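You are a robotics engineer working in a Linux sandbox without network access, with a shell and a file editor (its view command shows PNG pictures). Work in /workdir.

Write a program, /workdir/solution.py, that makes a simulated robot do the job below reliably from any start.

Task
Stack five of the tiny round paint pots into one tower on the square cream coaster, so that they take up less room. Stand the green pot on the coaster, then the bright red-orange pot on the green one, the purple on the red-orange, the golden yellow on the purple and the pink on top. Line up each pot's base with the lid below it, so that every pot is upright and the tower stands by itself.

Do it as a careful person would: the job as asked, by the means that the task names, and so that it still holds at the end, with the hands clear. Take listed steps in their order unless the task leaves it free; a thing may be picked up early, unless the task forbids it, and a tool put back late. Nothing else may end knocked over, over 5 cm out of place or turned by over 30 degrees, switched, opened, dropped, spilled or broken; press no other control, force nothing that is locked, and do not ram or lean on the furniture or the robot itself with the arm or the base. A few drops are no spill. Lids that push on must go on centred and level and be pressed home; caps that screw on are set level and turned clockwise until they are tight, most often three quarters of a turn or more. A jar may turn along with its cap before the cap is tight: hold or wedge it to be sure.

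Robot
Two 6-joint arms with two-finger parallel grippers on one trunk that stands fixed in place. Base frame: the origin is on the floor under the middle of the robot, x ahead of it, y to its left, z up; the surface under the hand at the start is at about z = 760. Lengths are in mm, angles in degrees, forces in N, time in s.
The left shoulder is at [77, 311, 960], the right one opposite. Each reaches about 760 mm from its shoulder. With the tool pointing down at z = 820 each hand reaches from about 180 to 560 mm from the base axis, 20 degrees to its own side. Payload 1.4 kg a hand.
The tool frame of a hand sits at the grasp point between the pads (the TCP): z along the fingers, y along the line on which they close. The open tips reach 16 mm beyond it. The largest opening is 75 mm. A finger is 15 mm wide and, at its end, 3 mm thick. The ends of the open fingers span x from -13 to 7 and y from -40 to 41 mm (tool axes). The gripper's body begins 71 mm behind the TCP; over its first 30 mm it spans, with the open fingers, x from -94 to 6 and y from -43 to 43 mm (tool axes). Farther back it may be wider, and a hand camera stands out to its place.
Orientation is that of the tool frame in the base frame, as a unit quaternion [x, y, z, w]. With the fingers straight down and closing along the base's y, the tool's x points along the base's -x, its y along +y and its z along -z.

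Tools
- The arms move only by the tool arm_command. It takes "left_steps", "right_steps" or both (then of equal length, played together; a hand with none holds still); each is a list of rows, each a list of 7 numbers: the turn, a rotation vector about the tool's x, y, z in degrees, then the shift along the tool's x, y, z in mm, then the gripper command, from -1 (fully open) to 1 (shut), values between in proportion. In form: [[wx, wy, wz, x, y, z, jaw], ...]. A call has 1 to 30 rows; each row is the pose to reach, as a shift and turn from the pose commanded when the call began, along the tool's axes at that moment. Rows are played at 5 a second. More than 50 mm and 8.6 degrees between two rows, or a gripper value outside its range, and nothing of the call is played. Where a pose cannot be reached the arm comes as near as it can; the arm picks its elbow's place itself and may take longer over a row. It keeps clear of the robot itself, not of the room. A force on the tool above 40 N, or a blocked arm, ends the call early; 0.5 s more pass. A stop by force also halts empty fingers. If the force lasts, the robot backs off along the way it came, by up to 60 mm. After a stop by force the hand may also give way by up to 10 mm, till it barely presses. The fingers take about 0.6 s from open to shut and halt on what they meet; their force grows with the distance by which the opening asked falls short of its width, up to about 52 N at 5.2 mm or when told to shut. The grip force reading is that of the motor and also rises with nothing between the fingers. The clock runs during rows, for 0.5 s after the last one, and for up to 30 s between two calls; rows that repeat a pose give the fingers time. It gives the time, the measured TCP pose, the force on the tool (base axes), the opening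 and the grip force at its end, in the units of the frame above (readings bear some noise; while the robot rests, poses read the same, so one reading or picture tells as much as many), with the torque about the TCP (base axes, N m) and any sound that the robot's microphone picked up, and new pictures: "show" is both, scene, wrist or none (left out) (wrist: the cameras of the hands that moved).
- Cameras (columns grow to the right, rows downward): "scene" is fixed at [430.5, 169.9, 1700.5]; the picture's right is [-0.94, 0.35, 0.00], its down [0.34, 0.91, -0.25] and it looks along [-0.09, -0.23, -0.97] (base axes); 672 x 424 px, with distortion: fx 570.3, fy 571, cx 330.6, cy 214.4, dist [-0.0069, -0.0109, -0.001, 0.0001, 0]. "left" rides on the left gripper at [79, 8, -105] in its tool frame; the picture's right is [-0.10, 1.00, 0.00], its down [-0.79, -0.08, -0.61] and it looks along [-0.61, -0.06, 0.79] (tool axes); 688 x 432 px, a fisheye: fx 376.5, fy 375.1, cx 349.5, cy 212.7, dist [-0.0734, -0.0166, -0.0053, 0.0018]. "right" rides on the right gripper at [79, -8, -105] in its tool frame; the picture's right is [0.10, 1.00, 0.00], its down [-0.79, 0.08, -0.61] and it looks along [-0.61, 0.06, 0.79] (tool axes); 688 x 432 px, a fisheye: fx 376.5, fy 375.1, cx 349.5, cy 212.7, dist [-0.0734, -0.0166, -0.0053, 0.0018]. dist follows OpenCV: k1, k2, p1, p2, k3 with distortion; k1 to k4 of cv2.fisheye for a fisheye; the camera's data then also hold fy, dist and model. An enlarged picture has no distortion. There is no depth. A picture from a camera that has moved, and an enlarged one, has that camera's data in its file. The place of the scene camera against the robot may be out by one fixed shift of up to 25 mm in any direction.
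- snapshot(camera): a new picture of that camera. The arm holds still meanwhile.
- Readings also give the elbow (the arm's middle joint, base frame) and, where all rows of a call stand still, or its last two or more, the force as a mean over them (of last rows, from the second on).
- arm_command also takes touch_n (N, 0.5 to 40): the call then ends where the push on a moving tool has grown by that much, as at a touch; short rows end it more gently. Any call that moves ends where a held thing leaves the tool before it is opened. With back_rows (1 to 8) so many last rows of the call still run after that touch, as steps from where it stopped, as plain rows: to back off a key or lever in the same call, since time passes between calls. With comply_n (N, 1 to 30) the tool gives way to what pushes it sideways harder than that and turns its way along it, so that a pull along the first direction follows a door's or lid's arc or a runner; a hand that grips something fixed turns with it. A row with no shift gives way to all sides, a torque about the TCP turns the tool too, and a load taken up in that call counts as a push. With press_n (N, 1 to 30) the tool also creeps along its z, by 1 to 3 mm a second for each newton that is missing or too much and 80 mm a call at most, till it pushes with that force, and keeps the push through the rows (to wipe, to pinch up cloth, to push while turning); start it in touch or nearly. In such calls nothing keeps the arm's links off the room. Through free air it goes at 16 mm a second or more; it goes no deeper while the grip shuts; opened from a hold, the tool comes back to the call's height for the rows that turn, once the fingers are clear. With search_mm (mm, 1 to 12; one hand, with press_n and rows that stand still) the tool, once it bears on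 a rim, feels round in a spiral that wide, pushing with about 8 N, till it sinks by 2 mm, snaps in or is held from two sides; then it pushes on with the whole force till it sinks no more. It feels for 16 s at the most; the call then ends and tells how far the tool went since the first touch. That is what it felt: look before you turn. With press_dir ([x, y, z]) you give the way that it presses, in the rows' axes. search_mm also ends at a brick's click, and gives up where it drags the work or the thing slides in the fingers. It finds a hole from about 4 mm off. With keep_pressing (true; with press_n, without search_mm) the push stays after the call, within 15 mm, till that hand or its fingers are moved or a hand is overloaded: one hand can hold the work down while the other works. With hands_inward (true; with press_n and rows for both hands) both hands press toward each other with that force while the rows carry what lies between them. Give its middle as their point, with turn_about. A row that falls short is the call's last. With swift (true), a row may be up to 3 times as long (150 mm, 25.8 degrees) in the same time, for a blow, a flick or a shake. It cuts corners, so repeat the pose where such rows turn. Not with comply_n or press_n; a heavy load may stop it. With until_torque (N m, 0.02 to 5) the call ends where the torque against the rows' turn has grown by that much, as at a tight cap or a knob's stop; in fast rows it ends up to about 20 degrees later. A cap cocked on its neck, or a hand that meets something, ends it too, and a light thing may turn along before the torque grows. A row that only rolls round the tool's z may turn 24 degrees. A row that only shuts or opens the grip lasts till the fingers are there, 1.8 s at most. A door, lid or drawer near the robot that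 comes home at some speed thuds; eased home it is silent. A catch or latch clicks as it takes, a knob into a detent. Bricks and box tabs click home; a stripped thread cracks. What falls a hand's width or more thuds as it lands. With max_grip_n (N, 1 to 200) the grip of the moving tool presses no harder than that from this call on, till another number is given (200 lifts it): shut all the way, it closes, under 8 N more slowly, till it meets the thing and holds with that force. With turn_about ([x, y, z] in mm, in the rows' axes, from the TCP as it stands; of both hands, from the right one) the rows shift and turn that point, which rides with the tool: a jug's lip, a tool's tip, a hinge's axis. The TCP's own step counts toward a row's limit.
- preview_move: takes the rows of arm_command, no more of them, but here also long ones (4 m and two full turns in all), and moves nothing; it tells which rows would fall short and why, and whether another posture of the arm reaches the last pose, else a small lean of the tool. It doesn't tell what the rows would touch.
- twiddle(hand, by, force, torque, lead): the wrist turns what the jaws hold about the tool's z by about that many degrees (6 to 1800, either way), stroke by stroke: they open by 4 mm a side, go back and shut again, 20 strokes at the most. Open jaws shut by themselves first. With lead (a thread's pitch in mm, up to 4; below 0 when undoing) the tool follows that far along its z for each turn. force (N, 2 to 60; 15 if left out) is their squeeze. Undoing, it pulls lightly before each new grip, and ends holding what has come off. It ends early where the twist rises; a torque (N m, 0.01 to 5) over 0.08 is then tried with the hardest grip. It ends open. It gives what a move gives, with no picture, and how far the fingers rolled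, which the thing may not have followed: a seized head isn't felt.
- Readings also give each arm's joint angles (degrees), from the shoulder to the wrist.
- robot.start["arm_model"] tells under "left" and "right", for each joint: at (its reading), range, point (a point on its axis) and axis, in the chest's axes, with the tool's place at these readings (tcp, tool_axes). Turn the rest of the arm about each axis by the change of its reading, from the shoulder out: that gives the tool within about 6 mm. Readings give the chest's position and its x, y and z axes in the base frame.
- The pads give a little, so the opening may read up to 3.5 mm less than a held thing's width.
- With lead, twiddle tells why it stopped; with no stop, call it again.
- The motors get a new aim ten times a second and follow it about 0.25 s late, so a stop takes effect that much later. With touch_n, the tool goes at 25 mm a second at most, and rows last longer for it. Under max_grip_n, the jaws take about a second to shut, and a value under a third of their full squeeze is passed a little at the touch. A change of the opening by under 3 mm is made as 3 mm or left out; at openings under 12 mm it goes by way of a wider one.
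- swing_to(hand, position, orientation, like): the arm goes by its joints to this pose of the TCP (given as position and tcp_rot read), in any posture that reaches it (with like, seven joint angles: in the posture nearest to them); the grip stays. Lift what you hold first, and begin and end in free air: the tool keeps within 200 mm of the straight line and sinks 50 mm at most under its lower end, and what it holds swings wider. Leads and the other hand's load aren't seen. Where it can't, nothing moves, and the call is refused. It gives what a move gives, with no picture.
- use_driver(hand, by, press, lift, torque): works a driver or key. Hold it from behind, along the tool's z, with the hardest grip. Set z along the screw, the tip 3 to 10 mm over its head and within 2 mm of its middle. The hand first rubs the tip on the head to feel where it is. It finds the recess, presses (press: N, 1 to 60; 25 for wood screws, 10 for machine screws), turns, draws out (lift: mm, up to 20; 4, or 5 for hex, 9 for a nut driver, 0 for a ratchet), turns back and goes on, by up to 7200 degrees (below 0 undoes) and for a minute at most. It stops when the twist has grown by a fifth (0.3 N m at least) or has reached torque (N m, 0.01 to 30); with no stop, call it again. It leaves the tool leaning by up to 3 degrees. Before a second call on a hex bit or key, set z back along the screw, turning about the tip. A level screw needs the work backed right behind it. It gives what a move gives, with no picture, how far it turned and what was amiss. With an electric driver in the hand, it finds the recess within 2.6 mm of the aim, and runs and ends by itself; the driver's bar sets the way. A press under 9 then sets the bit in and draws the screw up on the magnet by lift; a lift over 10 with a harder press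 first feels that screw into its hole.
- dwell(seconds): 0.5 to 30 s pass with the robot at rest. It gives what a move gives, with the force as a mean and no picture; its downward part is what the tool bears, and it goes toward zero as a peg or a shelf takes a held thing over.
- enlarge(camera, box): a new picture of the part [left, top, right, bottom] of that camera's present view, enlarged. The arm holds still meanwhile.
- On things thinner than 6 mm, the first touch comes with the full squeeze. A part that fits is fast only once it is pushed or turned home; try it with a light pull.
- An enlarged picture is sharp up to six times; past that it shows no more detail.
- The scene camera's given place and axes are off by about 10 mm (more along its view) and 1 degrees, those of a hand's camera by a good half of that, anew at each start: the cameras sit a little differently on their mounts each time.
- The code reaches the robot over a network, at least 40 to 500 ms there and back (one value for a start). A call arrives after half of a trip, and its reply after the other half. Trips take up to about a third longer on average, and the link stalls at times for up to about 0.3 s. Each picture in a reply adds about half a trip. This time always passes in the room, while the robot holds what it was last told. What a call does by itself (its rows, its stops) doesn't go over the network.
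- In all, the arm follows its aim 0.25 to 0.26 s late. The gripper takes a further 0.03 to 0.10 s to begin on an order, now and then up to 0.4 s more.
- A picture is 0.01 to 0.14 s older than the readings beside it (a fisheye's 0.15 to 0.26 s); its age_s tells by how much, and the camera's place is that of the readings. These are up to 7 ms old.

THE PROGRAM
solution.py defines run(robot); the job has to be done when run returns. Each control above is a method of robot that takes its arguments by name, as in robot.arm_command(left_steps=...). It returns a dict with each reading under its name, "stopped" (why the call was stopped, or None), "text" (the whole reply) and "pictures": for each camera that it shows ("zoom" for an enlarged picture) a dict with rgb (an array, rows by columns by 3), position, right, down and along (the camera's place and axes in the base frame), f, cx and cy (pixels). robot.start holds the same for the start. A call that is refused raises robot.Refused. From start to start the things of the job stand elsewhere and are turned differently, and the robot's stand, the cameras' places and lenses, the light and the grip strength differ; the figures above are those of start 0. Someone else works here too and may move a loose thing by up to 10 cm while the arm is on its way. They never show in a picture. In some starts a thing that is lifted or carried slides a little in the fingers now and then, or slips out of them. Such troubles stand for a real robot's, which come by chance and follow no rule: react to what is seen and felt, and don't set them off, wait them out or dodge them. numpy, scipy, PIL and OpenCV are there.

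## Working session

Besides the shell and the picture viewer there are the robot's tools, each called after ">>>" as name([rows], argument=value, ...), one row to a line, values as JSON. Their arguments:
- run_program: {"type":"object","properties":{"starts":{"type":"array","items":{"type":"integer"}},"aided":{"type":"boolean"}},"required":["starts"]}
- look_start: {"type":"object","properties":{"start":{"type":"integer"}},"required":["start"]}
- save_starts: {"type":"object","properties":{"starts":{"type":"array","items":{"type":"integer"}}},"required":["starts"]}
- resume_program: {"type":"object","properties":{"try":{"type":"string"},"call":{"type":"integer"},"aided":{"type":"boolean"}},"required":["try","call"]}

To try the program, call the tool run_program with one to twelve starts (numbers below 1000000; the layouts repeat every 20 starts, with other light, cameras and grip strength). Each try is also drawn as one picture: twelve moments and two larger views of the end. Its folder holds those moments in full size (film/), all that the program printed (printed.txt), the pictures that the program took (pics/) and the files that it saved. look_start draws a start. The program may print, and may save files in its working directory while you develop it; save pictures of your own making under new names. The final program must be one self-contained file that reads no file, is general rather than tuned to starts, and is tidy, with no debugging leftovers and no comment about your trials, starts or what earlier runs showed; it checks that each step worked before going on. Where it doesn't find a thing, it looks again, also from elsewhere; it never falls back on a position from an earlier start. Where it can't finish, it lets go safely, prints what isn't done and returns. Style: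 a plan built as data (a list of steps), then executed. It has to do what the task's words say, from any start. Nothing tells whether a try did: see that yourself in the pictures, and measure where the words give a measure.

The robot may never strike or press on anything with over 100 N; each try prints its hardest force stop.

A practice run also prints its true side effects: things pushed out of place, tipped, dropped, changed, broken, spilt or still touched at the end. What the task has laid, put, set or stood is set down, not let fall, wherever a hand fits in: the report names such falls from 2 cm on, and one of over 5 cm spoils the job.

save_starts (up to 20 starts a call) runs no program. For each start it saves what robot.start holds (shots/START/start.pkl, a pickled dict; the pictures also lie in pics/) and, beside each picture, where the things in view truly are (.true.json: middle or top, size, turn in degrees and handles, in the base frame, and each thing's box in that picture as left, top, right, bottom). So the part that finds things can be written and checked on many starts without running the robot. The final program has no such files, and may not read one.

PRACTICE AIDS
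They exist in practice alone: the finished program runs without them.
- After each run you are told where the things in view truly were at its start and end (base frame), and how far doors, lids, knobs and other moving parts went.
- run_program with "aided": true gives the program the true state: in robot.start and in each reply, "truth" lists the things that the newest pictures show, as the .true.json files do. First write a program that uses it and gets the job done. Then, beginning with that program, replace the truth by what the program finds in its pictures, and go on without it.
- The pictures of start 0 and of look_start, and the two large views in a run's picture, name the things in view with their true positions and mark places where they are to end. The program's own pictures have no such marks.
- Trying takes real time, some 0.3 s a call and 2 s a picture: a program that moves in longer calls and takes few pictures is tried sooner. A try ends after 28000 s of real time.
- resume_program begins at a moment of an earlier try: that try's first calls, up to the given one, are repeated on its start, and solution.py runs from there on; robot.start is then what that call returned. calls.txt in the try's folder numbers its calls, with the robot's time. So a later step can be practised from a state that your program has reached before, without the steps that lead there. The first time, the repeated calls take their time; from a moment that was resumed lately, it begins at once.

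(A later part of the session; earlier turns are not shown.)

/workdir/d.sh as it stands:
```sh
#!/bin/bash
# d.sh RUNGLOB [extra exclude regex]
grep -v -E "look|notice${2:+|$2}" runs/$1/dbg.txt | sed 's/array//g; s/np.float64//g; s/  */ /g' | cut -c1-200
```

>>> run_program(starts=[40,41,42,43,44,45,46,47,48,49])

```text
start 40: the program ran to its end; ended at 392 s after 282 calls; force stops 0; side effects: none; picture: runs/019_start40/film.png
truly, at the start (base frame, mm): green paint pot middle [396.0, 99.0, 769.0], turned 135.0 degrees; square clay coaster middle [467.0, -79.0, 764.0], turned -83.0 degrees; orange paint pot middle [587.0, -64.0, 769.0], turned 135.0 degrees; purple paint pot middle [481.0, 85.0, 769.0], turned 135.0 degrees; yellow paint pot middle [368.0, 14.0, 769.0], turned 135.0 degrees; pink paint pot middle [530.0, -120.0, 769.0], turned 135.0 degrees; green paint pot lid middle [396.0, 99.0, 779.0], turned to -0.0 degrees (shut 0.0, open 150.0); yellow paint pot lid middle [368.0, 14.0, 779.0], turned to -0.0 degrees (shut 0.0, open 150.0); tea light carton lid middle [382.0, -329.0, 829.0], turned to -0.0 degrees (shut 0.0, open 170.0); purple paint pot lid middle [481.0, 84.0, 779.0], turned to -0.0 degrees (shut 0.0, open 150.0); lid middle [442.0, -360.0, 868.0], turned 135.0 degrees; tea light carton middle [381.0, -327.0, 794.0], turned 125.0 degrees; oil bottle middle [442.0, -360.0, 816.0], turned 135.0 degrees; pink paint pot lid middle [531.0, -121.0, 779.0], turned to -0.0 degrees (shut 0.0, open 150.0); toffee bag middle [525.0, -320.0, 785.0], turned 120.0 degrees; orange paint pot lid middle [587.0, -64.0, 779.0], turned to -0.0 degrees (shut 0.0, open 150.0)
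truly, at the end (base frame, mm): green paint pot middle [466.0, -80.0, 777.0], turned 136.0 degrees; square clay coaster middle [467.0, -79.0, 764.0], turned -83.0 degrees; orange paint pot middle [465.0, -80.0, 797.0], turned 135.0 degrees; purple paint pot middle [464.0, -80.0, 817.0], turned 135.0 degrees; yellow paint pot middle [464.0, -80.0, 837.0], turned 137.0 degrees; pink paint pot middle [464.0, -80.0, 857.0], turned 145.0 degrees; damp clay cup middle [241.0, -600.0, 789.0], turned 135.0 degrees; ware board middle [226.0, -608.0, 764.0], turned 135.0 degrees; damp clay bowl middle [274.0, -674.0, 785.0], turned 135.0 degrees; lid middle [442.0, -360.0, 868.0], turned 135.0 degrees; tea light carton lid middle [382.0, -329.0, 829.0], turned to -0.0 degrees (shut 0.0, open 170.0); wooden potter's rib middle [70.0, -608.0, 762.0], turned 155.0 degrees; wire loop tool middle [163.0, -697.0, 765.0], turned 139.0 degrees; tea light carton middle [381.0, -327.0, 794.0], turned 125.0 degrees; oil bottle middle [442.0, -360.0, 816.0], turned 135.0 degrees; rubber stamp middle [85.0, -714.0, 799.0], turned 149.0 degrees
truly, parts that move: green paint pot lid turns from 0 (shut) to 150 (open) degrees: -0 at the start, -0 to -0 on the way, -0 at the end; yellow paint pot lid turns from 0 (shut) to 150 (open) degrees: -0 at the start, -0 to -0 on the way, -0 at the end; tea light carton lid turns from 0 (shut) to 170 (open) degrees: -0 at the start, -0 to -0 on the way, -0 at the end; purple paint pot lid turns from 0 (shut) to 150 (open) degrees: -0 at the start, -0 to -0 on the way, -0 at the end; pink paint pot lid turns from 0 (shut) to 150 (open) degrees: -0 at the start, -0 to -0 on the way, -0 at the end; orange paint pot lid turns from 0 (shut) to 150 (open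) degrees: -0 at the start, -0 to -0 on the way, -0 at the end; brown paint pot lid turns from 0 (shut) to 150 (open) degrees: -0 at the start, -0 to -0 on the way, -0 at the end
Setback at 'check': the red-orange pot is not seen to stand true.
The five pots stand in one tower.

start 41: the program ran to its end; ended at 423 s after 269 calls; force stops 0; side effects: none; picture: runs/019_start41/film.png
truly, at the start (base frame, mm): green paint pot middle [396.0, 99.0, 769.0], turned 135.0 degrees; square clay coaster middle [368.0, -107.0, 764.0], turned 66.0 degrees; orange paint pot middle [587.0, -64.0, 769.0], turned 135.0 degrees; purple paint pot middle [481.0, 85.0, 769.0], turned 135.0 degrees; yellow paint pot middle [368.0, 14.0, 769.0], turned 135.0 degrees; pink paint pot middle [530.0, -120.0, 769.0], turned 135.0 degrees; tea light carton lid middle [382.0, -329.0, 829.0], turned to -0.0 degrees (shut 0.0, open 170.0); lid middle [442.0, -360.0, 868.0], turned 135.0 degrees; tea light carton middle [381.0, -327.0, 794.0], turned 125.0 degrees; oil bottle middle [442.0, -360.0, 816.0], turned 135.0 degrees; pink paint pot lid middle [531.0, -121.0, 779.0], turned to -0.0 degrees (shut 0.0, open 150.0); yellow paint pot lid middle [368.0, 14.0, 779.0], turned to -0.0 degrees (shut 0.0, open 150.0); toffee bag middle [525.0, -320.0, 785.0], turned 120.0 degrees; sticky note pad middle [607.0, -255.0, 784.0], turned 130.0 degrees; orange paint pot lid middle [587.0, -64.0, 779.0], turned to -0.0 degrees (shut 0.0, open 150.0); lid middle [663.0, -199.0, 880.0], turned 129.0 degrees
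truly, at the end (base frame, mm): green paint pot middle [368.0, -107.0, 777.0], turned 135.0 degrees; square clay coaster middle [368.0, -107.0, 764.0], turned 66.0 degrees; orange paint pot middle [367.0, -107.0, 797.0], turned 143.0 degrees; purple paint pot middle [367.0, -107.0, 817.0], turned 135.0 degrees; yellow paint pot middle [368.0, -104.0, 837.0], turned 134.0 degrees; pink paint pot middle [368.0, -105.0, 857.0], turned 135.0 degrees; damp clay cup middle [241.0, -600.0, 789.0], turned 135.0 degrees; ware board middle [226.0, -608.0, 764.0], turned 135.0 degrees; lid middle [442.0, -360.0, 868.0], turned 135.0 degrees; tea light carton lid middle [382.0, -329.0, 829.0], turned to -0.0 degrees (shut 0.0, open 170.0); damp clay bowl middle [274.0, -674.0, 785.0], turned 135.0 degrees; tea light carton middle [381.0, -327.0, 794.0], turned 125.0 degrees; oil bottle middle [442.0, -360.0, 816.0], turned 135.0 degrees; wooden potter's rib middle [70.0, -608.0, 762.0], turned 155.0 degrees; wire loop tool middle [163.0, -697.0, 765.0], turned 139.0 degrees; brown paint pot lid middle [435.0, -647.0, 779.0], turned to -0.0 degrees (shut 0.0, open 150.0)
truly, parts that move: tea light carton lid turns from 0 (shut) to 170 (open) degrees: -0 at the start, -0 to -0 on the way, -0 at the end; pink paint pot lid turns from 0 (shut) to 150 (open) degrees: -0 at the start, -0 to -0 on the way, -0 at the end; yellow paint pot lid turns from 0 (shut) to 150 (open) degrees: -0 at the start, -0 to -0 on the way, -0 at the end; orange paint pot lid turns from 0 (shut) to 150 (open) degrees: -0 at the start, -0 to -0 on the way, -0 at the end; brown paint pot lid turns from 0 (shut) to 150 (open) degrees: -0 at the start, -0 to -0 on the way, -0 at the end; green paint pot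 lid turns from 0 (shut) to 150 (open) degrees: -0 at the start, -0 to -0 on the way, -0 at the end; purple paint pot lid turns from 0 (shut) to 150 (open) degrees: -0 at the start, -0 to -0 on the way, -0 at the end
Setback at 'approach': the red-orange pot is not where it was.
The five pots stand in one tower.

start 42: the program ran to its end; ended at 406 s after 229 calls; force stops 0; side effects: none; picture: runs/019_start42/film.png
truly, at the start (base frame, mm): green paint pot middle [396.0, 99.0, 769.0], turned 135.0 degrees; square clay coaster middle [543.0, -4.0, 764.0], turned 50.0 degrees; orange paint pot middle [587.0, -64.0, 769.0], turned 135.0 degrees; purple paint pot middle [481.0, 85.0, 769.0], turned 135.0 degrees; yellow paint pot middle [368.0, 14.0, 769.0], turned 135.0 degrees; pink paint pot middle [530.0, -120.0, 769.0], turned 135.0 degrees; tea light carton lid middle [382.0, -329.0, 829.0], turned to -0.0 degrees (shut 0.0, open 170.0); lid middle [442.0, -360.0, 868.0], turned 135.0 degrees; yellow paint pot lid middle [368.0, 14.0, 779.0], turned to -0.0 degrees (shut 0.0, open 150.0); tea light carton middle [381.0, -327.0, 794.0], turned 125.0 degrees; oil bottle middle [442.0, -360.0, 816.0], turned 135.0 degrees; pink paint pot lid middle [531.0, -121.0, 779.0], turned to -0.0 degrees (shut 0.0, open 150.0); green paint pot lid middle [396.0, 99.0, 779.0], turned to -0.0 degrees (shut 0.0, open 150.0); toffee bag middle [525.0, -320.0, 785.0], turned 120.0 degrees; purple paint pot lid middle [481.0, 84.0, 779.0], turned to -0.0 degrees (shut 0.0, open 150.0); orange paint pot lid middle [587.0, -64.0, 779.0], turned to -0.0 degrees (shut 0.0, open 150.0)
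truly, at the end (base frame, mm): green paint pot middle [542.0, -7.0, 777.0], turned 13.0 degrees; square clay coaster middle [543.0, -4.0, 764.0], turned 50.0 degrees; orange paint pot middle [543.0, -6.0, 797.0], turned 142.0 degrees; purple paint pot middle [542.0, -6.0, 817.0], turned 135.0 degrees; yellow paint pot middle [540.0, -6.0, 837.0], turned 165.0 degrees; pink paint pot middle [540.0, -5.0, 857.0], turned -165.0 degrees; damp clay cup middle [241.0, -600.0, 789.0], turned 135.0 degrees; ware board middle [226.0, -608.0, 764.0], turned 135.0 degrees; damp clay bowl middle [274.0, -674.0, 785.0], turned 135.0 degrees; lid middle [442.0, -360.0, 868.0], turned 135.0 degrees; tea light carton lid middle [382.0, -329.0, 829.0], turned to -0.0 degrees (shut 0.0, open 170.0); wire loop tool middle [163.0, -697.0, 765.0], turned 139.0 degrees; wooden potter's rib middle [70.0, -608.0, 762.0], turned 155.0 degrees; brown paint pot lid middle [435.0, -647.0, 779.0], turned to -0.0 degrees (shut 0.0, open 150.0); tea light carton middle [381.0, -327.0, 794.0], turned 125.0 degrees; oil bottle middle [442.0, -360.0, 816.0], turned 135.0 degrees
truly, parts that move: tea light carton lid turns from 0 (shut) to 170 (open) degrees: -0 at the start, -0 to -0 on the way, -0 at the end; yellow paint pot lid turns from 0 (shut) to 150 (open) degrees: -0 at the start, -0 to -0 on the way, -0 at the end; pink paint pot lid turns from 0 (shut) to 150 (open) degrees: -0 at the start, -0 to -0 on the way, -0 at the end; green paint pot lid turns from 0 (shut) to 150 (open) degrees: -0 at the start, -0 to -0 on the way, -0 at the end; purple paint pot lid turns from 0 (shut) to 150 (open) degrees: -0 at the start, -0 to -0 on the way, -0 at the end; orange paint pot lid turns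 from 0 (shut) to 150 (open) degrees: -0 at the start, -0 to -0 on the way, -0 at the end; brown paint pot lid turns from 0 (shut) to 150 (open) degrees: -0 at the start, -0 to -0 on the way, -0 at the end
Setback at 'approach': the red-orange pot is not where it was.
The five pots stand in one tower.

start 43: the program ran to its end; ended at 376 s after 220 calls; force stops 0; side effects: none; picture: runs/019_start43/film.png
truly, at the start (base frame, mm): green paint pot middle [431.0, 134.0, 769.0], turned 135.0 degrees; square clay coaster middle [537.0, 35.0, 764.0], turned -108.0 degrees; orange paint pot middle [622.0, -28.0, 769.0], turned 135.0 degrees; purple paint pot middle [516.0, 120.0, 769.0], turned 135.0 degrees; yellow paint pot middle [403.0, 49.0, 769.0], turned 135.0 degrees; pink paint pot middle [566.0, -85.0, 769.0], turned 135.0 degrees; green paint pot lid middle [432.0, 134.0, 779.0], turned to -0.0 degrees (shut 0.0, open 150.0); yellow paint pot lid middle [403.0, 49.0, 779.0], turned to -0.0 degrees (shut 0.0, open 150.0); purple paint pot lid middle [517.0, 120.0, 779.0], turned to -0.0 degrees (shut 0.0, open 150.0); tea light carton lid middle [418.0, -293.0, 829.0], turned to -0.0 degrees (shut 0.0, open 170.0); tea light carton middle [417.0, -292.0, 794.0], turned 125.0 degrees; lid middle [477.0, -325.0, 868.0], turned 135.0 degrees; pink paint pot lid middle [566.0, -85.0, 779.0], turned to -0.0 degrees (shut 0.0, open 150.0); oil bottle middle [477.0, -325.0, 816.0], turned 135.0 degrees; orange paint pot lid middle [623.0, -29.0, 779.0], turned to -0.0 degrees (shut 0.0, open 150.0); toffee bag middle [560.0, -285.0, 785.0], turned 120.0 degrees
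truly, at the end (base frame, mm): green paint pot middle [539.0, 35.0, 777.0], turned 135.0 degrees; square clay coaster middle [537.0, 35.0, 764.0], turned -108.0 degrees; orange paint pot middle [537.0, 36.0, 797.0], turned 135.0 degrees; purple paint pot middle [537.0, 36.0, 817.0], turned 135.0 degrees; yellow paint pot middle [537.0, 36.0, 837.0], turned 135.0 degrees; pink paint pot middle [537.0, 37.0, 857.0], turned 133.0 degrees; damp clay cup middle [276.0, -565.0, 789.0], turned 135.0 degrees; ware board middle [262.0, -573.0, 764.0], turned 135.0 degrees; damp clay bowl middle [309.0, -639.0, 785.0], turned 135.0 degrees; wooden potter's rib middle [105.0, -572.0, 762.0], turned 155.0 degrees; wire loop tool middle [198.0, -662.0, 765.0], turned 139.0 degrees; rubber stamp middle [120.0, -679.0, 799.0], turned 149.0 degrees; dial middle [28.0, -636.0, 808.0], turned to 0.0 degrees (shut 0.0, open 355.0); kitchen timer middle [28.0, -636.0, 777.0], turned -165.0 degrees; ware card middle [194.0, -767.0, 760.0], turned 126.0 degrees; blue ink pad middle [72.0, -731.0, 767.0], turned 133.0 degrees
truly, parts that move: green paint pot lid turns from 0 (shut) to 150 (open) degrees: -0 at the start, -0 to -0 on the way, -0 at the end; yellow paint pot lid turns from 0 (shut) to 150 (open) degrees: -0 at the start, -0 to -0 on the way, -0 at the end; purple paint pot lid turns from 0 (shut) to 150 (open) degrees: -0 at the start, -0 to -0 on the way, -0 at the end; tea light carton lid turns from 0 (shut) to 170 (open) degrees: -0 at the start, -0 to -0 on the way, -0 at the end; pink paint pot lid turns from 0 (shut) to 150 (open) degrees: -0 at the start, -0 to -0 on the way, -0 at the end; orange paint pot lid turns from 0 (shut) to 150 (open) degrees: -0 at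 the start, -0 to -0 on the way, -0 at the end; brown paint pot lid turns from 0 (shut) to 150 (open) degrees: -0 at the start, -0 to -0 on the way, -0 at the end; dial turns from 0 (shut) to 355 (open) degrees: 0 at the start, 0 to 0 on the way, 0 at the end
Setback at 'approach': the purple pot is not where it was.
The five pots stand in one tower.

start 44: the program ran to its end; ended at 348 s after 217 calls; force stops 0; side effects: none; picture: runs/019_start44/film.png
truly, at the start (base frame, mm): green paint pot middle [431.0, 134.0, 769.0], turned 135.0 degrees; square clay coaster middle [479.0, 4.0, 764.0], turned -106.0 degrees; orange paint pot middle [622.0, -28.0, 769.0], turned 135.0 degrees; purple paint pot middle [516.0, 120.0, 769.0], turned 135.0 degrees; yellow paint pot middle [403.0, 49.0, 769.0], turned 135.0 degrees; pink paint pot middle [566.0, -85.0, 769.0], turned 135.0 degrees; green paint pot lid middle [432.0, 134.0, 779.0], turned to -0.0 degrees (shut 0.0, open 150.0); yellow paint pot lid middle [403.0, 49.0, 779.0], turned to -0.0 degrees (shut 0.0, open 150.0); tea light carton lid middle [418.0, -293.0, 829.0], turned to -0.0 degrees (shut 0.0, open 170.0); purple paint pot lid middle [517.0, 120.0, 779.0], turned to -0.0 degrees (shut 0.0, open 150.0); tea light carton middle [417.0, -292.0, 794.0], turned 125.0 degrees; lid middle [477.0, -325.0, 868.0], turned 135.0 degrees; pink paint pot lid middle [566.0, -85.0, 779.0], turned to -0.0 degrees (shut 0.0, open 150.0); oil bottle middle [477.0, -325.0, 816.0], turned 135.0 degrees; toffee bag middle [560.0, -285.0, 785.0], turned 120.0 degrees; orange paint pot lid middle [623.0, -29.0, 779.0], turned to -0.0 degrees (shut 0.0, open 150.0)
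truly, at the end (base frame, mm): green paint pot middle [479.0, 5.0, 777.0], turned 47.0 degrees; square clay coaster middle [479.0, 4.0, 764.0], turned -106.0 degrees; orange paint pot middle [480.0, 7.0, 797.0], turned 136.0 degrees; purple paint pot middle [478.0, 8.0, 817.0], turned 135.0 degrees; yellow paint pot middle [477.0, 8.0, 837.0], turned 135.0 degrees; pink paint pot middle [478.0, 8.0, 857.0], turned 136.0 degrees; damp clay cup middle [276.0, -565.0, 789.0], turned 135.0 degrees; ware board middle [262.0, -573.0, 764.0], turned 135.0 degrees; damp clay bowl middle [309.0, -639.0, 785.0], turned 135.0 degrees; wooden potter's rib middle [105.0, -572.0, 762.0], turned 155.0 degrees; wire loop tool middle [198.0, -662.0, 765.0], turned 139.0 degrees; rubber stamp middle [120.0, -679.0, 799.0], turned 149.0 degrees; dial middle [28.0, -636.0, 808.0], turned to 0.0 degrees (shut 0.0, open 355.0); kitchen timer middle [28.0, -636.0, 777.0], turned -165.0 degrees; brown paint pot lid middle [471.0, -612.0, 779.0], turned to -0.0 degrees (shut 0.0, open 150.0); ware card middle [194.0, -767.0, 760.0], turned 126.0 degrees
truly, parts that move: green paint pot lid turns from 0 (shut) to 150 (open) degrees: -0 at the start, -0 to -0 on the way, -0 at the end; yellow paint pot lid turns from 0 (shut) to 150 (open) degrees: -0 at the start, -0 to -0 on the way, -0 at the end; tea light carton lid turns from 0 (shut) to 170 (open) degrees: -0 at the start, -0 to -0 on the way, -0 at the end; purple paint pot lid turns from 0 (shut) to 150 (open) degrees: -0 at the start, -0 to -0 on the way, -0 at the end; pink paint pot lid turns from 0 (shut) to 150 (open) degrees: -0 at the start, -0 to -0 on the way, -0 at the end; orange paint pot lid turns from 0 (shut) to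 150 (open) degrees: -0 at the start, -0 to -0 on the way, -0 at the end; brown paint pot lid turns from 0 (shut) to 150 (open) degrees: -0 at the start, -0 to -0 on the way, -0 at the end; dial turns from 0 (shut) to 355 (open) degrees: 0 at the start, 0 to 0 on the way, 0 at the end
The five pots stand in one tower.

start 45: the program ran to its end; ended at 696 s after 534 calls; force stops 0; side effects: none; picture: runs/019_start45/film.png
truly, at the start (base frame, mm): green paint pot middle [361.0, 64.0, 769.0], turned 135.0 degrees; square clay coaster middle [351.0, -114.0, 764.0], turned 29.0 degrees; orange paint pot middle [552.0, -99.0, 769.0], turned 135.0 degrees; purple paint pot middle [445.0, 49.0, 769.0], turned 135.0 degrees; yellow paint pot middle [332.0, -21.0, 769.0], turned 135.0 degrees; pink paint pot middle [495.0, -156.0, 769.0], turned 135.0 degrees; green paint pot lid middle [361.0, 63.0, 779.0], turned to -0.0 degrees (shut 0.0, open 150.0); purple paint pot lid middle [446.0, 49.0, 779.0], turned to -0.0 degrees (shut 0.0, open 150.0); yellow paint pot lid middle [333.0, -22.0, 779.0], turned to -0.0 degrees (shut 0.0, open 150.0); tea light carton lid middle [347.0, -364.0, 829.0], turned to -0.0 degrees (shut 0.0, open 170.0); lid middle [406.0, -395.0, 868.0], turned 135.0 degrees; tea light carton middle [346.0, -362.0, 794.0], turned 125.0 degrees; pink paint pot lid middle [495.0, -156.0, 779.0], turned to -0.0 degrees (shut 0.0, open 150.0); oil bottle middle [406.0, -395.0, 816.0], turned 135.0 degrees; toffee bag middle [489.0, -355.0, 785.0], turned 120.0 degrees; orange paint pot lid middle [552.0, -99.0, 779.0], turned to -0.0 degrees (shut 0.0, open 150.0)
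truly, at the end (base frame, mm): green paint pot middle [350.0, -115.0, 777.0], turned 135.0 degrees; square clay coaster middle [351.0, -114.0, 764.0], turned 29.0 degrees; orange paint pot middle [350.0, -116.0, 797.0], turned 138.0 degrees; purple paint pot middle [349.0, -117.0, 817.0], turned -141.0 degrees; yellow paint pot middle [350.0, -117.0, 837.0], turned 131.0 degrees; pink paint pot middle [350.0, -117.0, 857.0], turned 135.0 degrees; lid middle [406.0, -395.0, 868.0], turned 135.0 degrees; tea light carton lid middle [347.0, -364.0, 829.0], turned to -0.0 degrees (shut 0.0, open 170.0); damp clay cup middle [206.0, -636.0, 789.0], turned 135.0 degrees; tea light carton middle [346.0, -362.0, 794.0], turned 125.0 degrees; oil bottle middle [406.0, -395.0, 816.0], turned 135.0 degrees; ware board middle [191.0, -643.0, 764.0], turned 135.0 degrees; damp clay bowl middle [238.0, -709.0, 785.0], turned 135.0 degrees; craft moss middle [456.0, -464.0, 772.0], turned 135.0 degrees; wooden potter's rib middle [34.0, -643.0, 762.0], turned 155.0 degrees; wooden bead middle [473.0, -512.0, 769.0], turned 135.0 degrees
truly, parts that move: green paint pot lid turns from 0 (shut) to 150 (open) degrees: -0 at the start, -0 to -0 on the way, -0 at the end; purple paint pot lid turns from 0 (shut) to 150 (open) degrees: -0 at the start, -0 to 0.1 on the way, -0 at the end; yellow paint pot lid turns from 0 (shut) to 150 (open) degrees: -0 at the start, -0 to -0 on the way, -0 at the end; tea light carton lid turns from 0 (shut) to 170 (open) degrees: -0 at the start, -0 to -0 on the way, -0 at the end; pink paint pot lid turns from 0 (shut) to 150 (open) degrees: -0 at the start, -0 to -0 on the way, -0 at the end; orange paint pot lid turns from 0 (shut) to 150 (open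) degrees: -0 at the start, -0 to -0 on the way, -0 at the end; brown paint pot lid turns from 0 (shut) to 150 (open) degrees: -0 at the start, -0 to -0 on the way, -0 at the end
Setback at 'stack': the purple pot could not be lined up.
Setback at 'find': the green pot is not to be seen.
Setback at 'stack': the purple pot could not be lined up.
Setback at 'find': the green pot is not to be seen.
The five pots stand in one tower.

start 46: the program ran to its end; ended at 394 s after 250 calls; force stops 0; side effects: none; picture: runs/019_start46/film.png
truly, at the start (base frame, mm): green paint pot middle [431.0, 64.0, 769.0], turned 135.0 degrees; square clay coaster middle [583.0, -24.0, 764.0], turned 21.0 degrees; orange paint pot middle [622.0, -99.0, 769.0], turned 135.0 degrees; purple paint pot middle [516.0, 49.0, 769.0], turned 135.0 degrees; yellow paint pot middle [403.0, -21.0, 769.0], turned 135.0 degrees; pink paint pot middle [566.0, -156.0, 769.0], turned 135.0 degrees; yellow paint pot lid middle [403.0, -22.0, 779.0], turned to -0.0 degrees (shut 0.0, open 150.0); tea light carton lid middle [418.0, -364.0, 829.0], turned to -0.0 degrees (shut 0.0, open 170.0); tea light carton middle [417.0, -362.0, 794.0], turned 125.0 degrees; lid middle [477.0, -395.0, 868.0], turned 135.0 degrees; pink paint pot lid middle [566.0, -156.0, 779.0], turned to -0.0 degrees (shut 0.0, open 150.0); oil bottle middle [477.0, -395.0, 816.0], turned 135.0 degrees; green paint pot lid middle [432.0, 63.0, 779.0], turned to -0.0 degrees (shut 0.0, open 150.0); toffee bag middle [560.0, -355.0, 785.0], turned 120.0 degrees; purple paint pot lid middle [517.0, 49.0, 779.0], turned to -0.0 degrees (shut 0.0, open 150.0); orange paint pot lid middle [623.0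, -99.0, 779.0], turned to -0.0 degrees (shut 0.0, open 150.0)
truly, at the end (base frame, mm): green paint pot middle [582.0, -24.0, 777.0], turned 75.0 degrees; square clay coaster middle [583.0, -24.0, 764.0], turned 21.0 degrees; orange paint pot middle [582.0, -24.0, 797.0], turned 155.0 degrees; purple paint pot middle [579.0, -22.0, 817.0], turned 135.0 degrees; yellow paint pot middle [578.0, -23.0, 837.0], turned -164.0 degrees; pink paint pot middle [576.0, -23.0, 857.0], turned -135.0 degrees; damp clay cup middle [276.0, -636.0, 789.0], turned 135.0 degrees; tea light carton lid middle [418.0, -364.0, 829.0], turned to -0.0 degrees (shut 0.0, open 170.0); ware board middle [262.0, -643.0, 764.0], turned 135.0 degrees; lid middle [477.0, -395.0, 868.0], turned 135.0 degrees; tea light carton middle [417.0, -362.0, 794.0], turned 125.0 degrees; damp clay bowl middle [309.0, -709.0, 785.0], turned 135.0 degrees; wooden potter's rib middle [105.0, -643.0, 762.0], turned 155.0 degrees; oil bottle middle [477.0, -395.0, 816.0], turned 135.0 degrees; wire loop tool middle [198.0, -733.0, 765.0], turned 139.0 degrees; rubber stamp middle [120.0, -750.0, 799.0], turned 149.0 degrees
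truly, parts that move: yellow paint pot lid turns from 0 (shut) to 150 (open) degrees: -0 at the start, -0 to -0 on the way, -0 at the end; tea light carton lid turns from 0 (shut) to 170 (open) degrees: -0 at the start, -0 to -0 on the way, -0 at the end; pink paint pot lid turns from 0 (shut) to 150 (open) degrees: -0 at the start, -0 to -0 on the way, -0 at the end; green paint pot lid turns from 0 (shut) to 150 (open) degrees: -0 at the start, -0 to -0 on the way, -0 at the end; purple paint pot lid turns from 0 (shut) to 150 (open) degrees: -0 at the start, -0 to -0 on the way, -0 at the end; orange paint pot lid turns from 0 (shut) to 150 (open) degrees: -0 at the start, -0 to -0 on the way, -0 at the end; brown paint pot lid turns from 0 (shut) to 150 (open) degrees: -0 at the start, -0 to -0 on the way, -0 at the end; dial turns from 0 (shut) to 355 (open) degrees: 0 at the start, 0 to 0 on the way, 0 at the end
The five pots stand in one tower.

start 47: the program ran to its end; ended at 359 s after 244 calls; force stops 0; side effects: none; picture: runs/019_start47/film.png
truly, at the start (base frame, mm): green paint pot middle [396.0, 99.0, 769.0], turned 135.0 degrees; square clay coaster middle [491.0, -36.0, 764.0], turned 70.0 degrees; orange paint pot middle [587.0, -64.0, 769.0], turned 135.0 degrees; purple paint pot middle [481.0, 85.0, 769.0], turned 135.0 degrees; yellow paint pot middle [368.0, 14.0, 769.0], turned 135.0 degrees; pink paint pot middle [530.0, -120.0, 769.0], turned 135.0 degrees; green paint pot lid middle [396.0, 99.0, 779.0], turned to -0.0 degrees (shut 0.0, open 150.0); yellow paint pot lid middle [368.0, 14.0, 779.0], turned to -0.0 degrees (shut 0.0, open 150.0); purple paint pot lid middle [481.0, 84.0, 779.0],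 turned to -0.0 degrees (shut 0.0, open 150.0); tea light carton lid middle [382.0, -329.0, 829.0], turned to -0.0 degrees (shut 0.0, open 170.0); tea light carton middle [381.0, -327.0, 794.0], turned 125.0 degrees; lid middle [442.0, -360.0, 868.0], turned 135.0 degrees; pink paint pot lid middle [531.0, -121.0, 779.0], turned to -0.0 degrees (shut 0.0, open 150.0); oil bottle middle [442.0, -360.0, 816.0], turned 135.0 degrees; toffee bag middle [525.0, -320.0, 785.0], turned 120.0 degrees; orange paint pot lid middle [587.0, -64.0, 779.0], turned to -0.0 degrees (shut 0.0, open 150.0)
truly, at the end (base frame, mm): green paint pot middle [492.0, -36.0, 777.0], turned 135.0 degrees; square clay coaster middle [491.0, -36.0, 764.0], turned 70.0 degrees; orange paint pot middle [491.0, -35.0, 797.0], turned 135.0 degrees; purple paint pot middle [491.0, -35.0, 817.0], turned 135.0 degrees; yellow paint pot middle [490.0, -34.0, 837.0], turned 156.0 degrees; pink paint pot middle [490.0, -35.0, 857.0], turned 147.0 degrees; damp clay cup middle [241.0, -600.0, 789.0], turned 135.0 degrees; ware board middle [226.0, -608.0, 764.0], turned 135.0 degrees; damp clay bowl middle [274.0, -674.0, 785.0], turned 135.0 degrees; lid middle [442.0, -360.0, 868.0], turned 135.0 degrees; tea light carton lid middle [382.0, -329.0, 829.0], turned to -0.0 degrees (shut 0.0, open 170.0); wire loop tool middle [163.0, -697.0, 765.0], turned 139.0 degrees; wooden potter's rib middle [70.0, -608.0, 762.0], turned 155.0 degrees; brown paint pot lid middle [435.0, -647.0, 779.0], turned to -0.0 degrees (shut 0.0, open 150.0); brown paint pot middle [435.0, -647.0, 769.0], turned 135.0 degrees; oil bottle middle [442.0, -360.0, 816.0], turned 135.0 degrees
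truly, parts that move: green paint pot lid turns from 0 (shut) to 150 (open) degrees: -0 at the start, -0 to -0 on the way, -0 at the end; yellow paint pot lid turns from 0 (shut) to 150 (open) degrees: -0 at the start, -0 to -0 on the way, -0 at the end; purple paint pot lid turns from 0 (shut) to 150 (open) degrees: -0 at the start, -0 to -0 on the way, -0 at the end; tea light carton lid turns from 0 (shut) to 170 (open) degrees: -0 at the start, -0 to -0 on the way, -0 at the end; pink paint pot lid turns from 0 (shut) to 150 (open) degrees: -0 at the start, -0 to -0 on the way, -0 at the end; orange paint pot lid turns from 0 (shut) to 150 (open) degrees: -0 at the start, -0 to -0 on the way, -0 at the end; brown paint pot lid turns from 0 (shut) to 150 (open) degrees: -0 at the start, -0 to -0 on the way, -0 at the end
Setback at 'grip': the green pot is not well between the fingers.
The five pots stand in one tower.

start 48: the program ran to its end; ended at 564 s after 306 calls; force stops 0; side effects: none; picture: runs/019_start48/film.png
truly, at the start (base frame, mm): green paint pot middle [431.0, 134.0, 769.0], turned 135.0 degrees; square clay coaster middle [430.0, -42.0, 764.0], turned 15.0 degrees; orange paint pot middle [622.0, -28.0, 769.0], turned 135.0 degrees; purple paint pot middle [516.0, 120.0, 769.0], turned 135.0 degrees; yellow paint pot middle [403.0, 49.0, 769.0], turned 135.0 degrees; pink paint pot middle [566.0, -85.0, 769.0], turned 135.0 degrees; green paint pot lid middle [432.0, 134.0, 779.0], turned to -0.0 degrees (shut 0.0, open 150.0); yellow paint pot lid middle [403.0, 49.0, 779.0], turned to -0.0 degrees (shut 0.0, open 150.0); purple paint pot lid middle [517.0, 120.0, 779.0], turned to -0.0 degrees (shut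 0.0, open 150.0); tea light carton lid middle [418.0, -293.0, 829.0], turned to -0.0 degrees (shut 0.0, open 170.0); tea light carton middle [417.0, -292.0, 794.0], turned 125.0 degrees; lid middle [477.0, -325.0, 868.0], turned 135.0 degrees; pink paint pot lid middle [566.0, -85.0, 779.0], turned to -0.0 degrees (shut 0.0, open 150.0); oil bottle middle [477.0, -325.0, 816.0], turned 135.0 degrees; toffee bag middle [560.0, -285.0, 785.0], turned 120.0 degrees; orange paint pot lid middle [623.0, -29.0, 779.0], turned to -0.0 degrees (shut 0.0, open 150.0)
truly, at the end (base frame, mm): green paint pot middle [430.0, -41.0, 777.0], turned 45.0 degrees; square clay coaster middle [430.0, -42.0, 764.0], turned 15.0 degrees; orange paint pot middle [431.0, -42.0, 797.0], turned 135.0 degrees; purple paint pot middle [432.0, -42.0, 817.0], turned 135.0 degrees; yellow paint pot middle [431.0, -43.0, 837.0], turned 132.0 degrees; pink paint pot middle [429.0, -41.0, 857.0], turned 137.0 degrees; damp clay cup middle [276.0, -565.0, 789.0], turned 135.0 degrees; ware board middle [262.0, -573.0, 764.0], turned 135.0 degrees; damp clay bowl middle [309.0, -639.0, 785.0], turned 135.0 degrees; wooden potter's rib middle [105.0, -572.0, 762.0], turned 155.0 degrees; wire loop tool middle [198.0, -662.0, 765.0], turned 139.0 degrees; rubber stamp middle [120.0, -679.0, 799.0], turned 149.0 degrees; dial middle [28.0, -636.0, 808.0], turned to 0.0 degrees (shut 0.0, open 355.0); kitchen timer middle [28.0, -636.0, 777.0], turned -165.0 degrees; tea light carton lid middle [418.0, -293.0, 829.0], turned to -0.0 degrees (shut 0.0, open 170.0); lid middle [477.0, -325.0, 868.0], turned 135.0 degrees
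truly, parts that move: green paint pot lid turns from 0 (shut) to 150 (open) degrees: -0 at the start, -0 to -0 on the way, -0 at the end; yellow paint pot lid turns from 0 (shut) to 150 (open) degrees: -0 at the start, -0 to -0 on the way, -0 at the end; purple paint pot lid turns from 0 (shut) to 150 (open) degrees: -0 at the start, -0 to -0 on the way, -0 at the end; tea light carton lid turns from 0 (shut) to 170 (open) degrees: -0 at the start, -0 to -0 on the way, -0 at the end; pink paint pot lid turns from 0 (shut) to 150 (open) degrees: -0 at the start, -0 to -0 on the way, -0 at the end; orange paint pot lid turns from 0 (shut) to 150 (open) degrees: -0 at the start, -0 to -0 on the way, -0 at the end; dial turns from 0 (shut) to 355 (open) degrees: 0 at the start, 0 to 0 on the way, 0 at the end; brown paint pot lid turns from 0 (shut) to 150 (open) degrees: -0 at the start, -0 to -0 on the way, -0 at the end
Setback at 'check': the red-orange pot is not seen to stand true.
The five pots stand in one tower.

start 49: the program ran to its end; ended at 328 s after 231 calls; force stops 0; side effects: none; picture: runs/019_start49/film.png
truly, at the start (base frame, mm): green paint pot middle [361.0, 64.0, 769.0], turned 135.0 degrees; square clay coaster middle [371.0, -185.0, 764.0], turned 68.0 degrees; orange paint pot middle [552.0, -99.0, 769.0], turned 135.0 degrees; purple paint pot middle [445.0, 49.0, 769.0], turned 135.0 degrees; yellow paint pot middle [332.0, -21.0, 769.0], turned 135.0 degrees; pink paint pot middle [495.0, -156.0, 769.0], turned 135.0 degrees; tea light carton lid middle [347.0, -364.0, 829.0], turned to -0.0 degrees (shut 0.0, open 170.0); green paint pot lid middle [361.0, 63.0, 779.0], turned to -0.0 degrees (shut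 0.0, open 150.0); lid middle [406.0, -395.0, 868.0], turned 135.0 degrees; tea light carton middle [346.0, -362.0, 794.0], turned 125.0 degrees; yellow paint pot lid middle [333.0, -22.0, 779.0], turned to -0.0 degrees (shut 0.0, open 150.0); oil bottle middle [406.0, -395.0, 816.0], turned 135.0 degrees; purple paint pot lid middle [446.0, 49.0, 779.0], turned to -0.0 degrees (shut 0.0, open 150.0); pink paint pot lid middle [495.0, -156.0, 779.0], turned to -0.0 degrees (shut 0.0, open 150.0); toffee bag middle [489.0, -355.0, 785.0], turned 120.0 degrees; sticky note pad middle [572.0, -291.0, 784.0], turned 130.0 degrees
truly, at the end (base frame, mm): green paint pot middle [371.0, -185.0, 777.0], turned 135.0 degrees; square clay coaster middle [371.0, -185.0, 764.0], turned 68.0 degrees; orange paint pot middle [370.0, -185.0, 797.0], turned 135.0 degrees; purple paint pot middle [372.0, -184.0, 817.0], turned -156.0 degrees; yellow paint pot middle [374.0, -184.0, 837.0], turned 134.0 degrees; pink paint pot middle [374.0, -185.0, 857.0], turned 135.0 degrees; lid middle [406.0, -395.0, 868.0], turned 135.0 degrees; tea light carton lid middle [347.0, -364.0, 829.0], turned to -0.0 degrees (shut 0.0, open 170.0); damp clay cup middle [206.0, -636.0, 789.0], turned 135.0 degrees; oil bottle middle [406.0, -395.0, 816.0], turned 135.0 degrees; tea light carton middle [346.0, -362.0, 794.0], turned 125.0 degrees; ware board middle [191.0, -643.0, 764.0], turned 135.0 degrees; damp clay bowl middle [238.0, -709.0, 785.0], turned 135.0 degrees; craft moss middle [456.0, -464.0, 772.0], turned 135.0 degrees; brown paint pot lid middle [400.0, -683.0, 779.0], turned to -0.0 degrees (shut 0.0, open 150.0); wooden bead middle [473.0, -512.0, 769.0], turned 135.0 degrees
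truly, parts that move: tea light carton lid turns from 0 (shut) to 170 (open) degrees: -0 at the start, -0 to -0 on the way, -0 at the end; green paint pot lid turns from 0 (shut) to 150 (open) degrees: -0 at the start, -0 to -0 on the way, -0 at the end; yellow paint pot lid turns from 0 (shut) to 150 (open) degrees: -0 at the start, -0 to -0 on the way, -0 at the end; purple paint pot lid turns from 0 (shut) to 150 (open) degrees: -0 at the start, -0 to -0 on the way, -0 at the end; pink paint pot lid turns from 0 (shut) to 150 (open) degrees: -0 at the start, -0 to -0 on the way, -0 at the end; orange paint pot lid turns from 0 (shut) to 150 (open) degrees: -0 at the start, -0 to -0 on the way, -0 at the end; brown paint pot lid turns from 0 (shut) to 150 (open) degrees: -0 at the start, -0 to -0 on the way, -0 at the end
Setback at 'check': the purple pot is not seen to stand true.
The five pots stand in one tower.
```

```bash
cd /workdir; ./d.sh 019_start45 | awk '/STEP approach \[.purple/{f=1} f' | head -120 | cut -c1-150
```

```text
[118] STEP approach ['purple']
[118] grip purple False [((1.6), 'left', (12.0), (-60.0), 75), ((0.0), 'right', (0.0), (-60.0), 75)]
[123] measure purple (([453.9 , 33.48, 779.74]), ([ 0.22, -0.35, 0.04]), 0.89, 'purple')
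[123] STEP grip ['purple']
[127] measure None (([453.68, 33.31, 780.28]), ([-0.22, -0.17, 0.55]), 0.95, 'purple')
[130] measure None (([452.98, 32.84, 778.42]), ([-0.7 , -0.47, -1.86]), 0.95, 'purple')
[130] descend [ 0.17 -0.29 2.34]
[133] measure None (([453.74, 33.52, 779.62]), ([0.76, 0.68, 1.2 ]), 0.94, 'purple')
[133] descend [ 0.34 0.55 -2.92]
[136] measure None (([453.74, 33.46, 779.56]), ([ 0. , -0.06, -0.06]), 0.95, 'purple')
[136] descend [ 0.33 0.46 -0.03]
[139] held (([-1.67, 0.61, 1.58]), ([-0. , 0.02, -1. ]), 1.6, 0.88) 24.1
[139] STEP carry ['purple']
[139] setting 0.0 0.0
[142] held (([-1.67, 0.61, 1.48]), ([-0. , 0.02, -1. ]), 0.9, 0.8) 24.1
[143] measure None (([ 358.87, -130.39, 806.59]), ([ 2.11, 1.03, -0.52]), 0.52, 'red-orange')
[143] STEP stack ['purple']
[146] held (([-1.67, 0.61, 1.51]), ([-0. , 0.02, -1. ]), 0.4, 0.82) 24.1
[146] lower 14.0 [ 0.28 -2.85 13.7 ] [-1.1, -1.9, 0.1]
[149] held (([-1.67, 0.61, 1.47]), ([-0. , 0.02, -1. ]), 0.3, 0.81) 24.1
[149] lower 14.0 [ 2.07 -0.17 14.48] [4.8, 1.1, -0.3]
[152] held (([-1.67, 0.6 , 1.49]), ([-0. , 0.02, -1. ]), 0.4, 0.84) 24.1
[152] below (0.36, ([-1.87, -1.74, 0. ]))
[152] lower 5.0 [-1.29 0.44 3.57] [1.7, 1.3, -1.2]
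[155] held (([-1.67, 0.61, 1.47]), ([-0. , 0.02, -1. ]), 0.2, 0.8) 24.1
[155] below (0.33, ([1.07, 0.54, 0. ]))
[155] lower 1.5 [-2.47 -0.17 0.62] [-0.6, 0.5, -0.6]
[158] held (([-1.67, 0.61, 1.49]), ([-0. , 0.02, -1. ]), 0.6, 0.82) 24.1
[158] below (0.3, ([ 0.09, -0.01, 0. ]))
[158] setting 0.0 0.0
[161] held (([-1.67, 0.62, 1.45]), ([-0. , 0.02, -1. ]), 0.8, 0.79) 24.1
[162] measure None (([ 357.94, -131.56, 806.54]), ([-0.13, 0.03, -0.05]), 0.5, 'red-orange')
[165] held (([-1.67, 0.62, 1.45]), ([-0. , 0.02, -1. ]), 0.4, 0.84) 24.1
[165] lower 14.0 [-0.58 -3.54 11.94] [-0.5, -0.6, -1.3]
[168] held (([-1.67, 0.62, 1.46]), ([-0. , 0.02, -1. ]), 0.3, 0.81) 24.1
[168] lower 14.0 [ 1.63 1.31 14.73] [-2.0, -1.2, 0.2]
[171] held (([-1.67, 0.6 , 1.49]), ([-0.01, 0.02, -1. ]), 0.5, 0.81) 24.1
[171] below (0.36, ([ 0.17, -0.07, 0. ]))
[171] lower 5.0 [-1.43 0.22 2.76] [1.8, 0.8, -1.5]
[174] held (([-1.67, 0.62, 1.46]), ([-0. , 0.02, -1. ]), 0.1, 0.81) 24.1
[174] below (0.31, ([0.03, 0.07, 0. ]))
[174] setting 0.0 0.0
[177] held (([-1.67, 0.6 , 1.48]), ([-0. , 0.02, -1. ]), 0.3, 0.8) 24.1
[178] measure None (([ 358.18, -131.8 , 805.77]), ([ 0.07, -0.17, -0.78]), 0.51, 'red-orange')
[181] held (([-1.67, 0.59, 1.48]), ([-0. , 0.02, -1. ]), 0.1, 0.84) 24.1
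[181] lower 14.0 [ 0.72 -2.47 12.99] [0.6, -0.5, -0.5]
[184] held (([-1.67, 0.6 , 1.49]), ([-0.01, 0.02, -1. ]), 0.1, 0.82) 24.1
[184] below (0.29, ([ 0.24, -0.19, 0. ]))
[184] setting 0.0 0.0
[187] held (([-1.67, 0.62, 1.44]), ([-0. , 0.02, -1. ]), 0.2, 0.82) 24.1
[188] measure None (([ 358.22, -131.89, 805.43]), ([ 0.04, -0.09, -0.34]), 0.52, 'red-orange')
[191] held (([-1.67, 0.62, 1.46]), ([-0.01, 0.02, -1. ]), 0.2, 0.82) 24.1
[191] lower 14.0 [ 1.29 -2.69 13.88] [0.0, 0.9, -1.6]
[194] held (([-1.67, 0.6 , 1.48]), ([-0. , 0.02, -1. ]), 0.2, 0.83) 24.1
[194] below (0.31, ([ 0.3 , -0.25, 0. ]))
[194] TROUBLE the purple pot could not be lined up
[194] STEP let_go []
[194] setting 0.0 0.0
[194] setting 0.6 30.0
[194] setting 0.0 0.0
[194] setting 0.1 10.0
[194] setting 0.7 70.0
[194] setting 0.0 0.0
[194] setting 0.0 0.0
[194] setting 0.0 0.0
[194] setting 0.0 0.0
[194] setting 0.1 10.0
[194] setting 0.1 10.0
[194] setting 0.0 0.0
[194] setting 0.0 0.0
[194] setting 0.0 0.0
[194] setting 2.1 170.0
[194] setting 0.0 0.0
[194] setting 0.0 0.0
[194] setting 0.6 60.0
[194] setting 7.3 -180.0
[194] setting 20.5 170.0
[194] setting 0.0 0.0
[194] setting 1.1 -20.0
[194] setting 0.1 10.0
[194] setting 22.9 130.0
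[194] setting 0.1 10.0
[194] setting 0.1 10.0
[194] setting 0.0 0.0
[194] setting 0.0 0.0
[194] setting 5.8 -170.0
[194] setting 0.0 0.0
[197] held (([-1.67, 0.6 , 1.44]), ([-0. , 0.02, -1. ]), 0.9, 0.76) 24.1
[200] held (([-1.67, 0.61, 1.43]), ([-0. , 0.02, -1. ]), 0.4, 0.82) 24.1
[203] held (([-1.67, 0.63, 1.43]), ([-0. , 0.02, -1. ]), 0.3, 0.86) 24.1
[206] STEP inspect []
[208] coaster (0.3312100490448248, ([ 358.67, -128.81, 768. ])) [ 358.67 -128.81 768. ]
[209] measure pink None
[210] measure yellow None
[211] measure purple None
[212] measure red-orange None
[213] measure green None
[215] coaster (0.45635249337831607, ([ 358.67, -128.81, 768. ])) [ 358.67 -128.81 768. ]
[216] measure pink None
[217] measure yellow None
[218] measure purple None
[219] measure red-orange None
[220] measure green None
[222] coaster (0.3876373151455978, ([ 358.67, -128.81, 768. ])) [ 358.67 -128.81 768. ]
[223] measure pink None
[224] measure yellow None
[225] measure purple None
[226] measure red-orange None
[227] measure green None
[227] tower []
[227] STEP find ['green']
[261] TROUBLE the green pot is not to be seen
[261] STEP inspect []
[263] coaster (0.35457939979754655, ([ 358.67, -128.81, 768. ])) [ 358.67 -128.81 768. ]
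[264] measure pink None
[265] measure yellow None
[266] measure purple None
[267] measure red-orange (([ 357.58, -130.7 , 807.67]), ([-1.09, -1.89, -0.03]), 0.69, 'red-orange')
[267] tower ['green', 'red-orange']
[267] STEP find ['purple']
```

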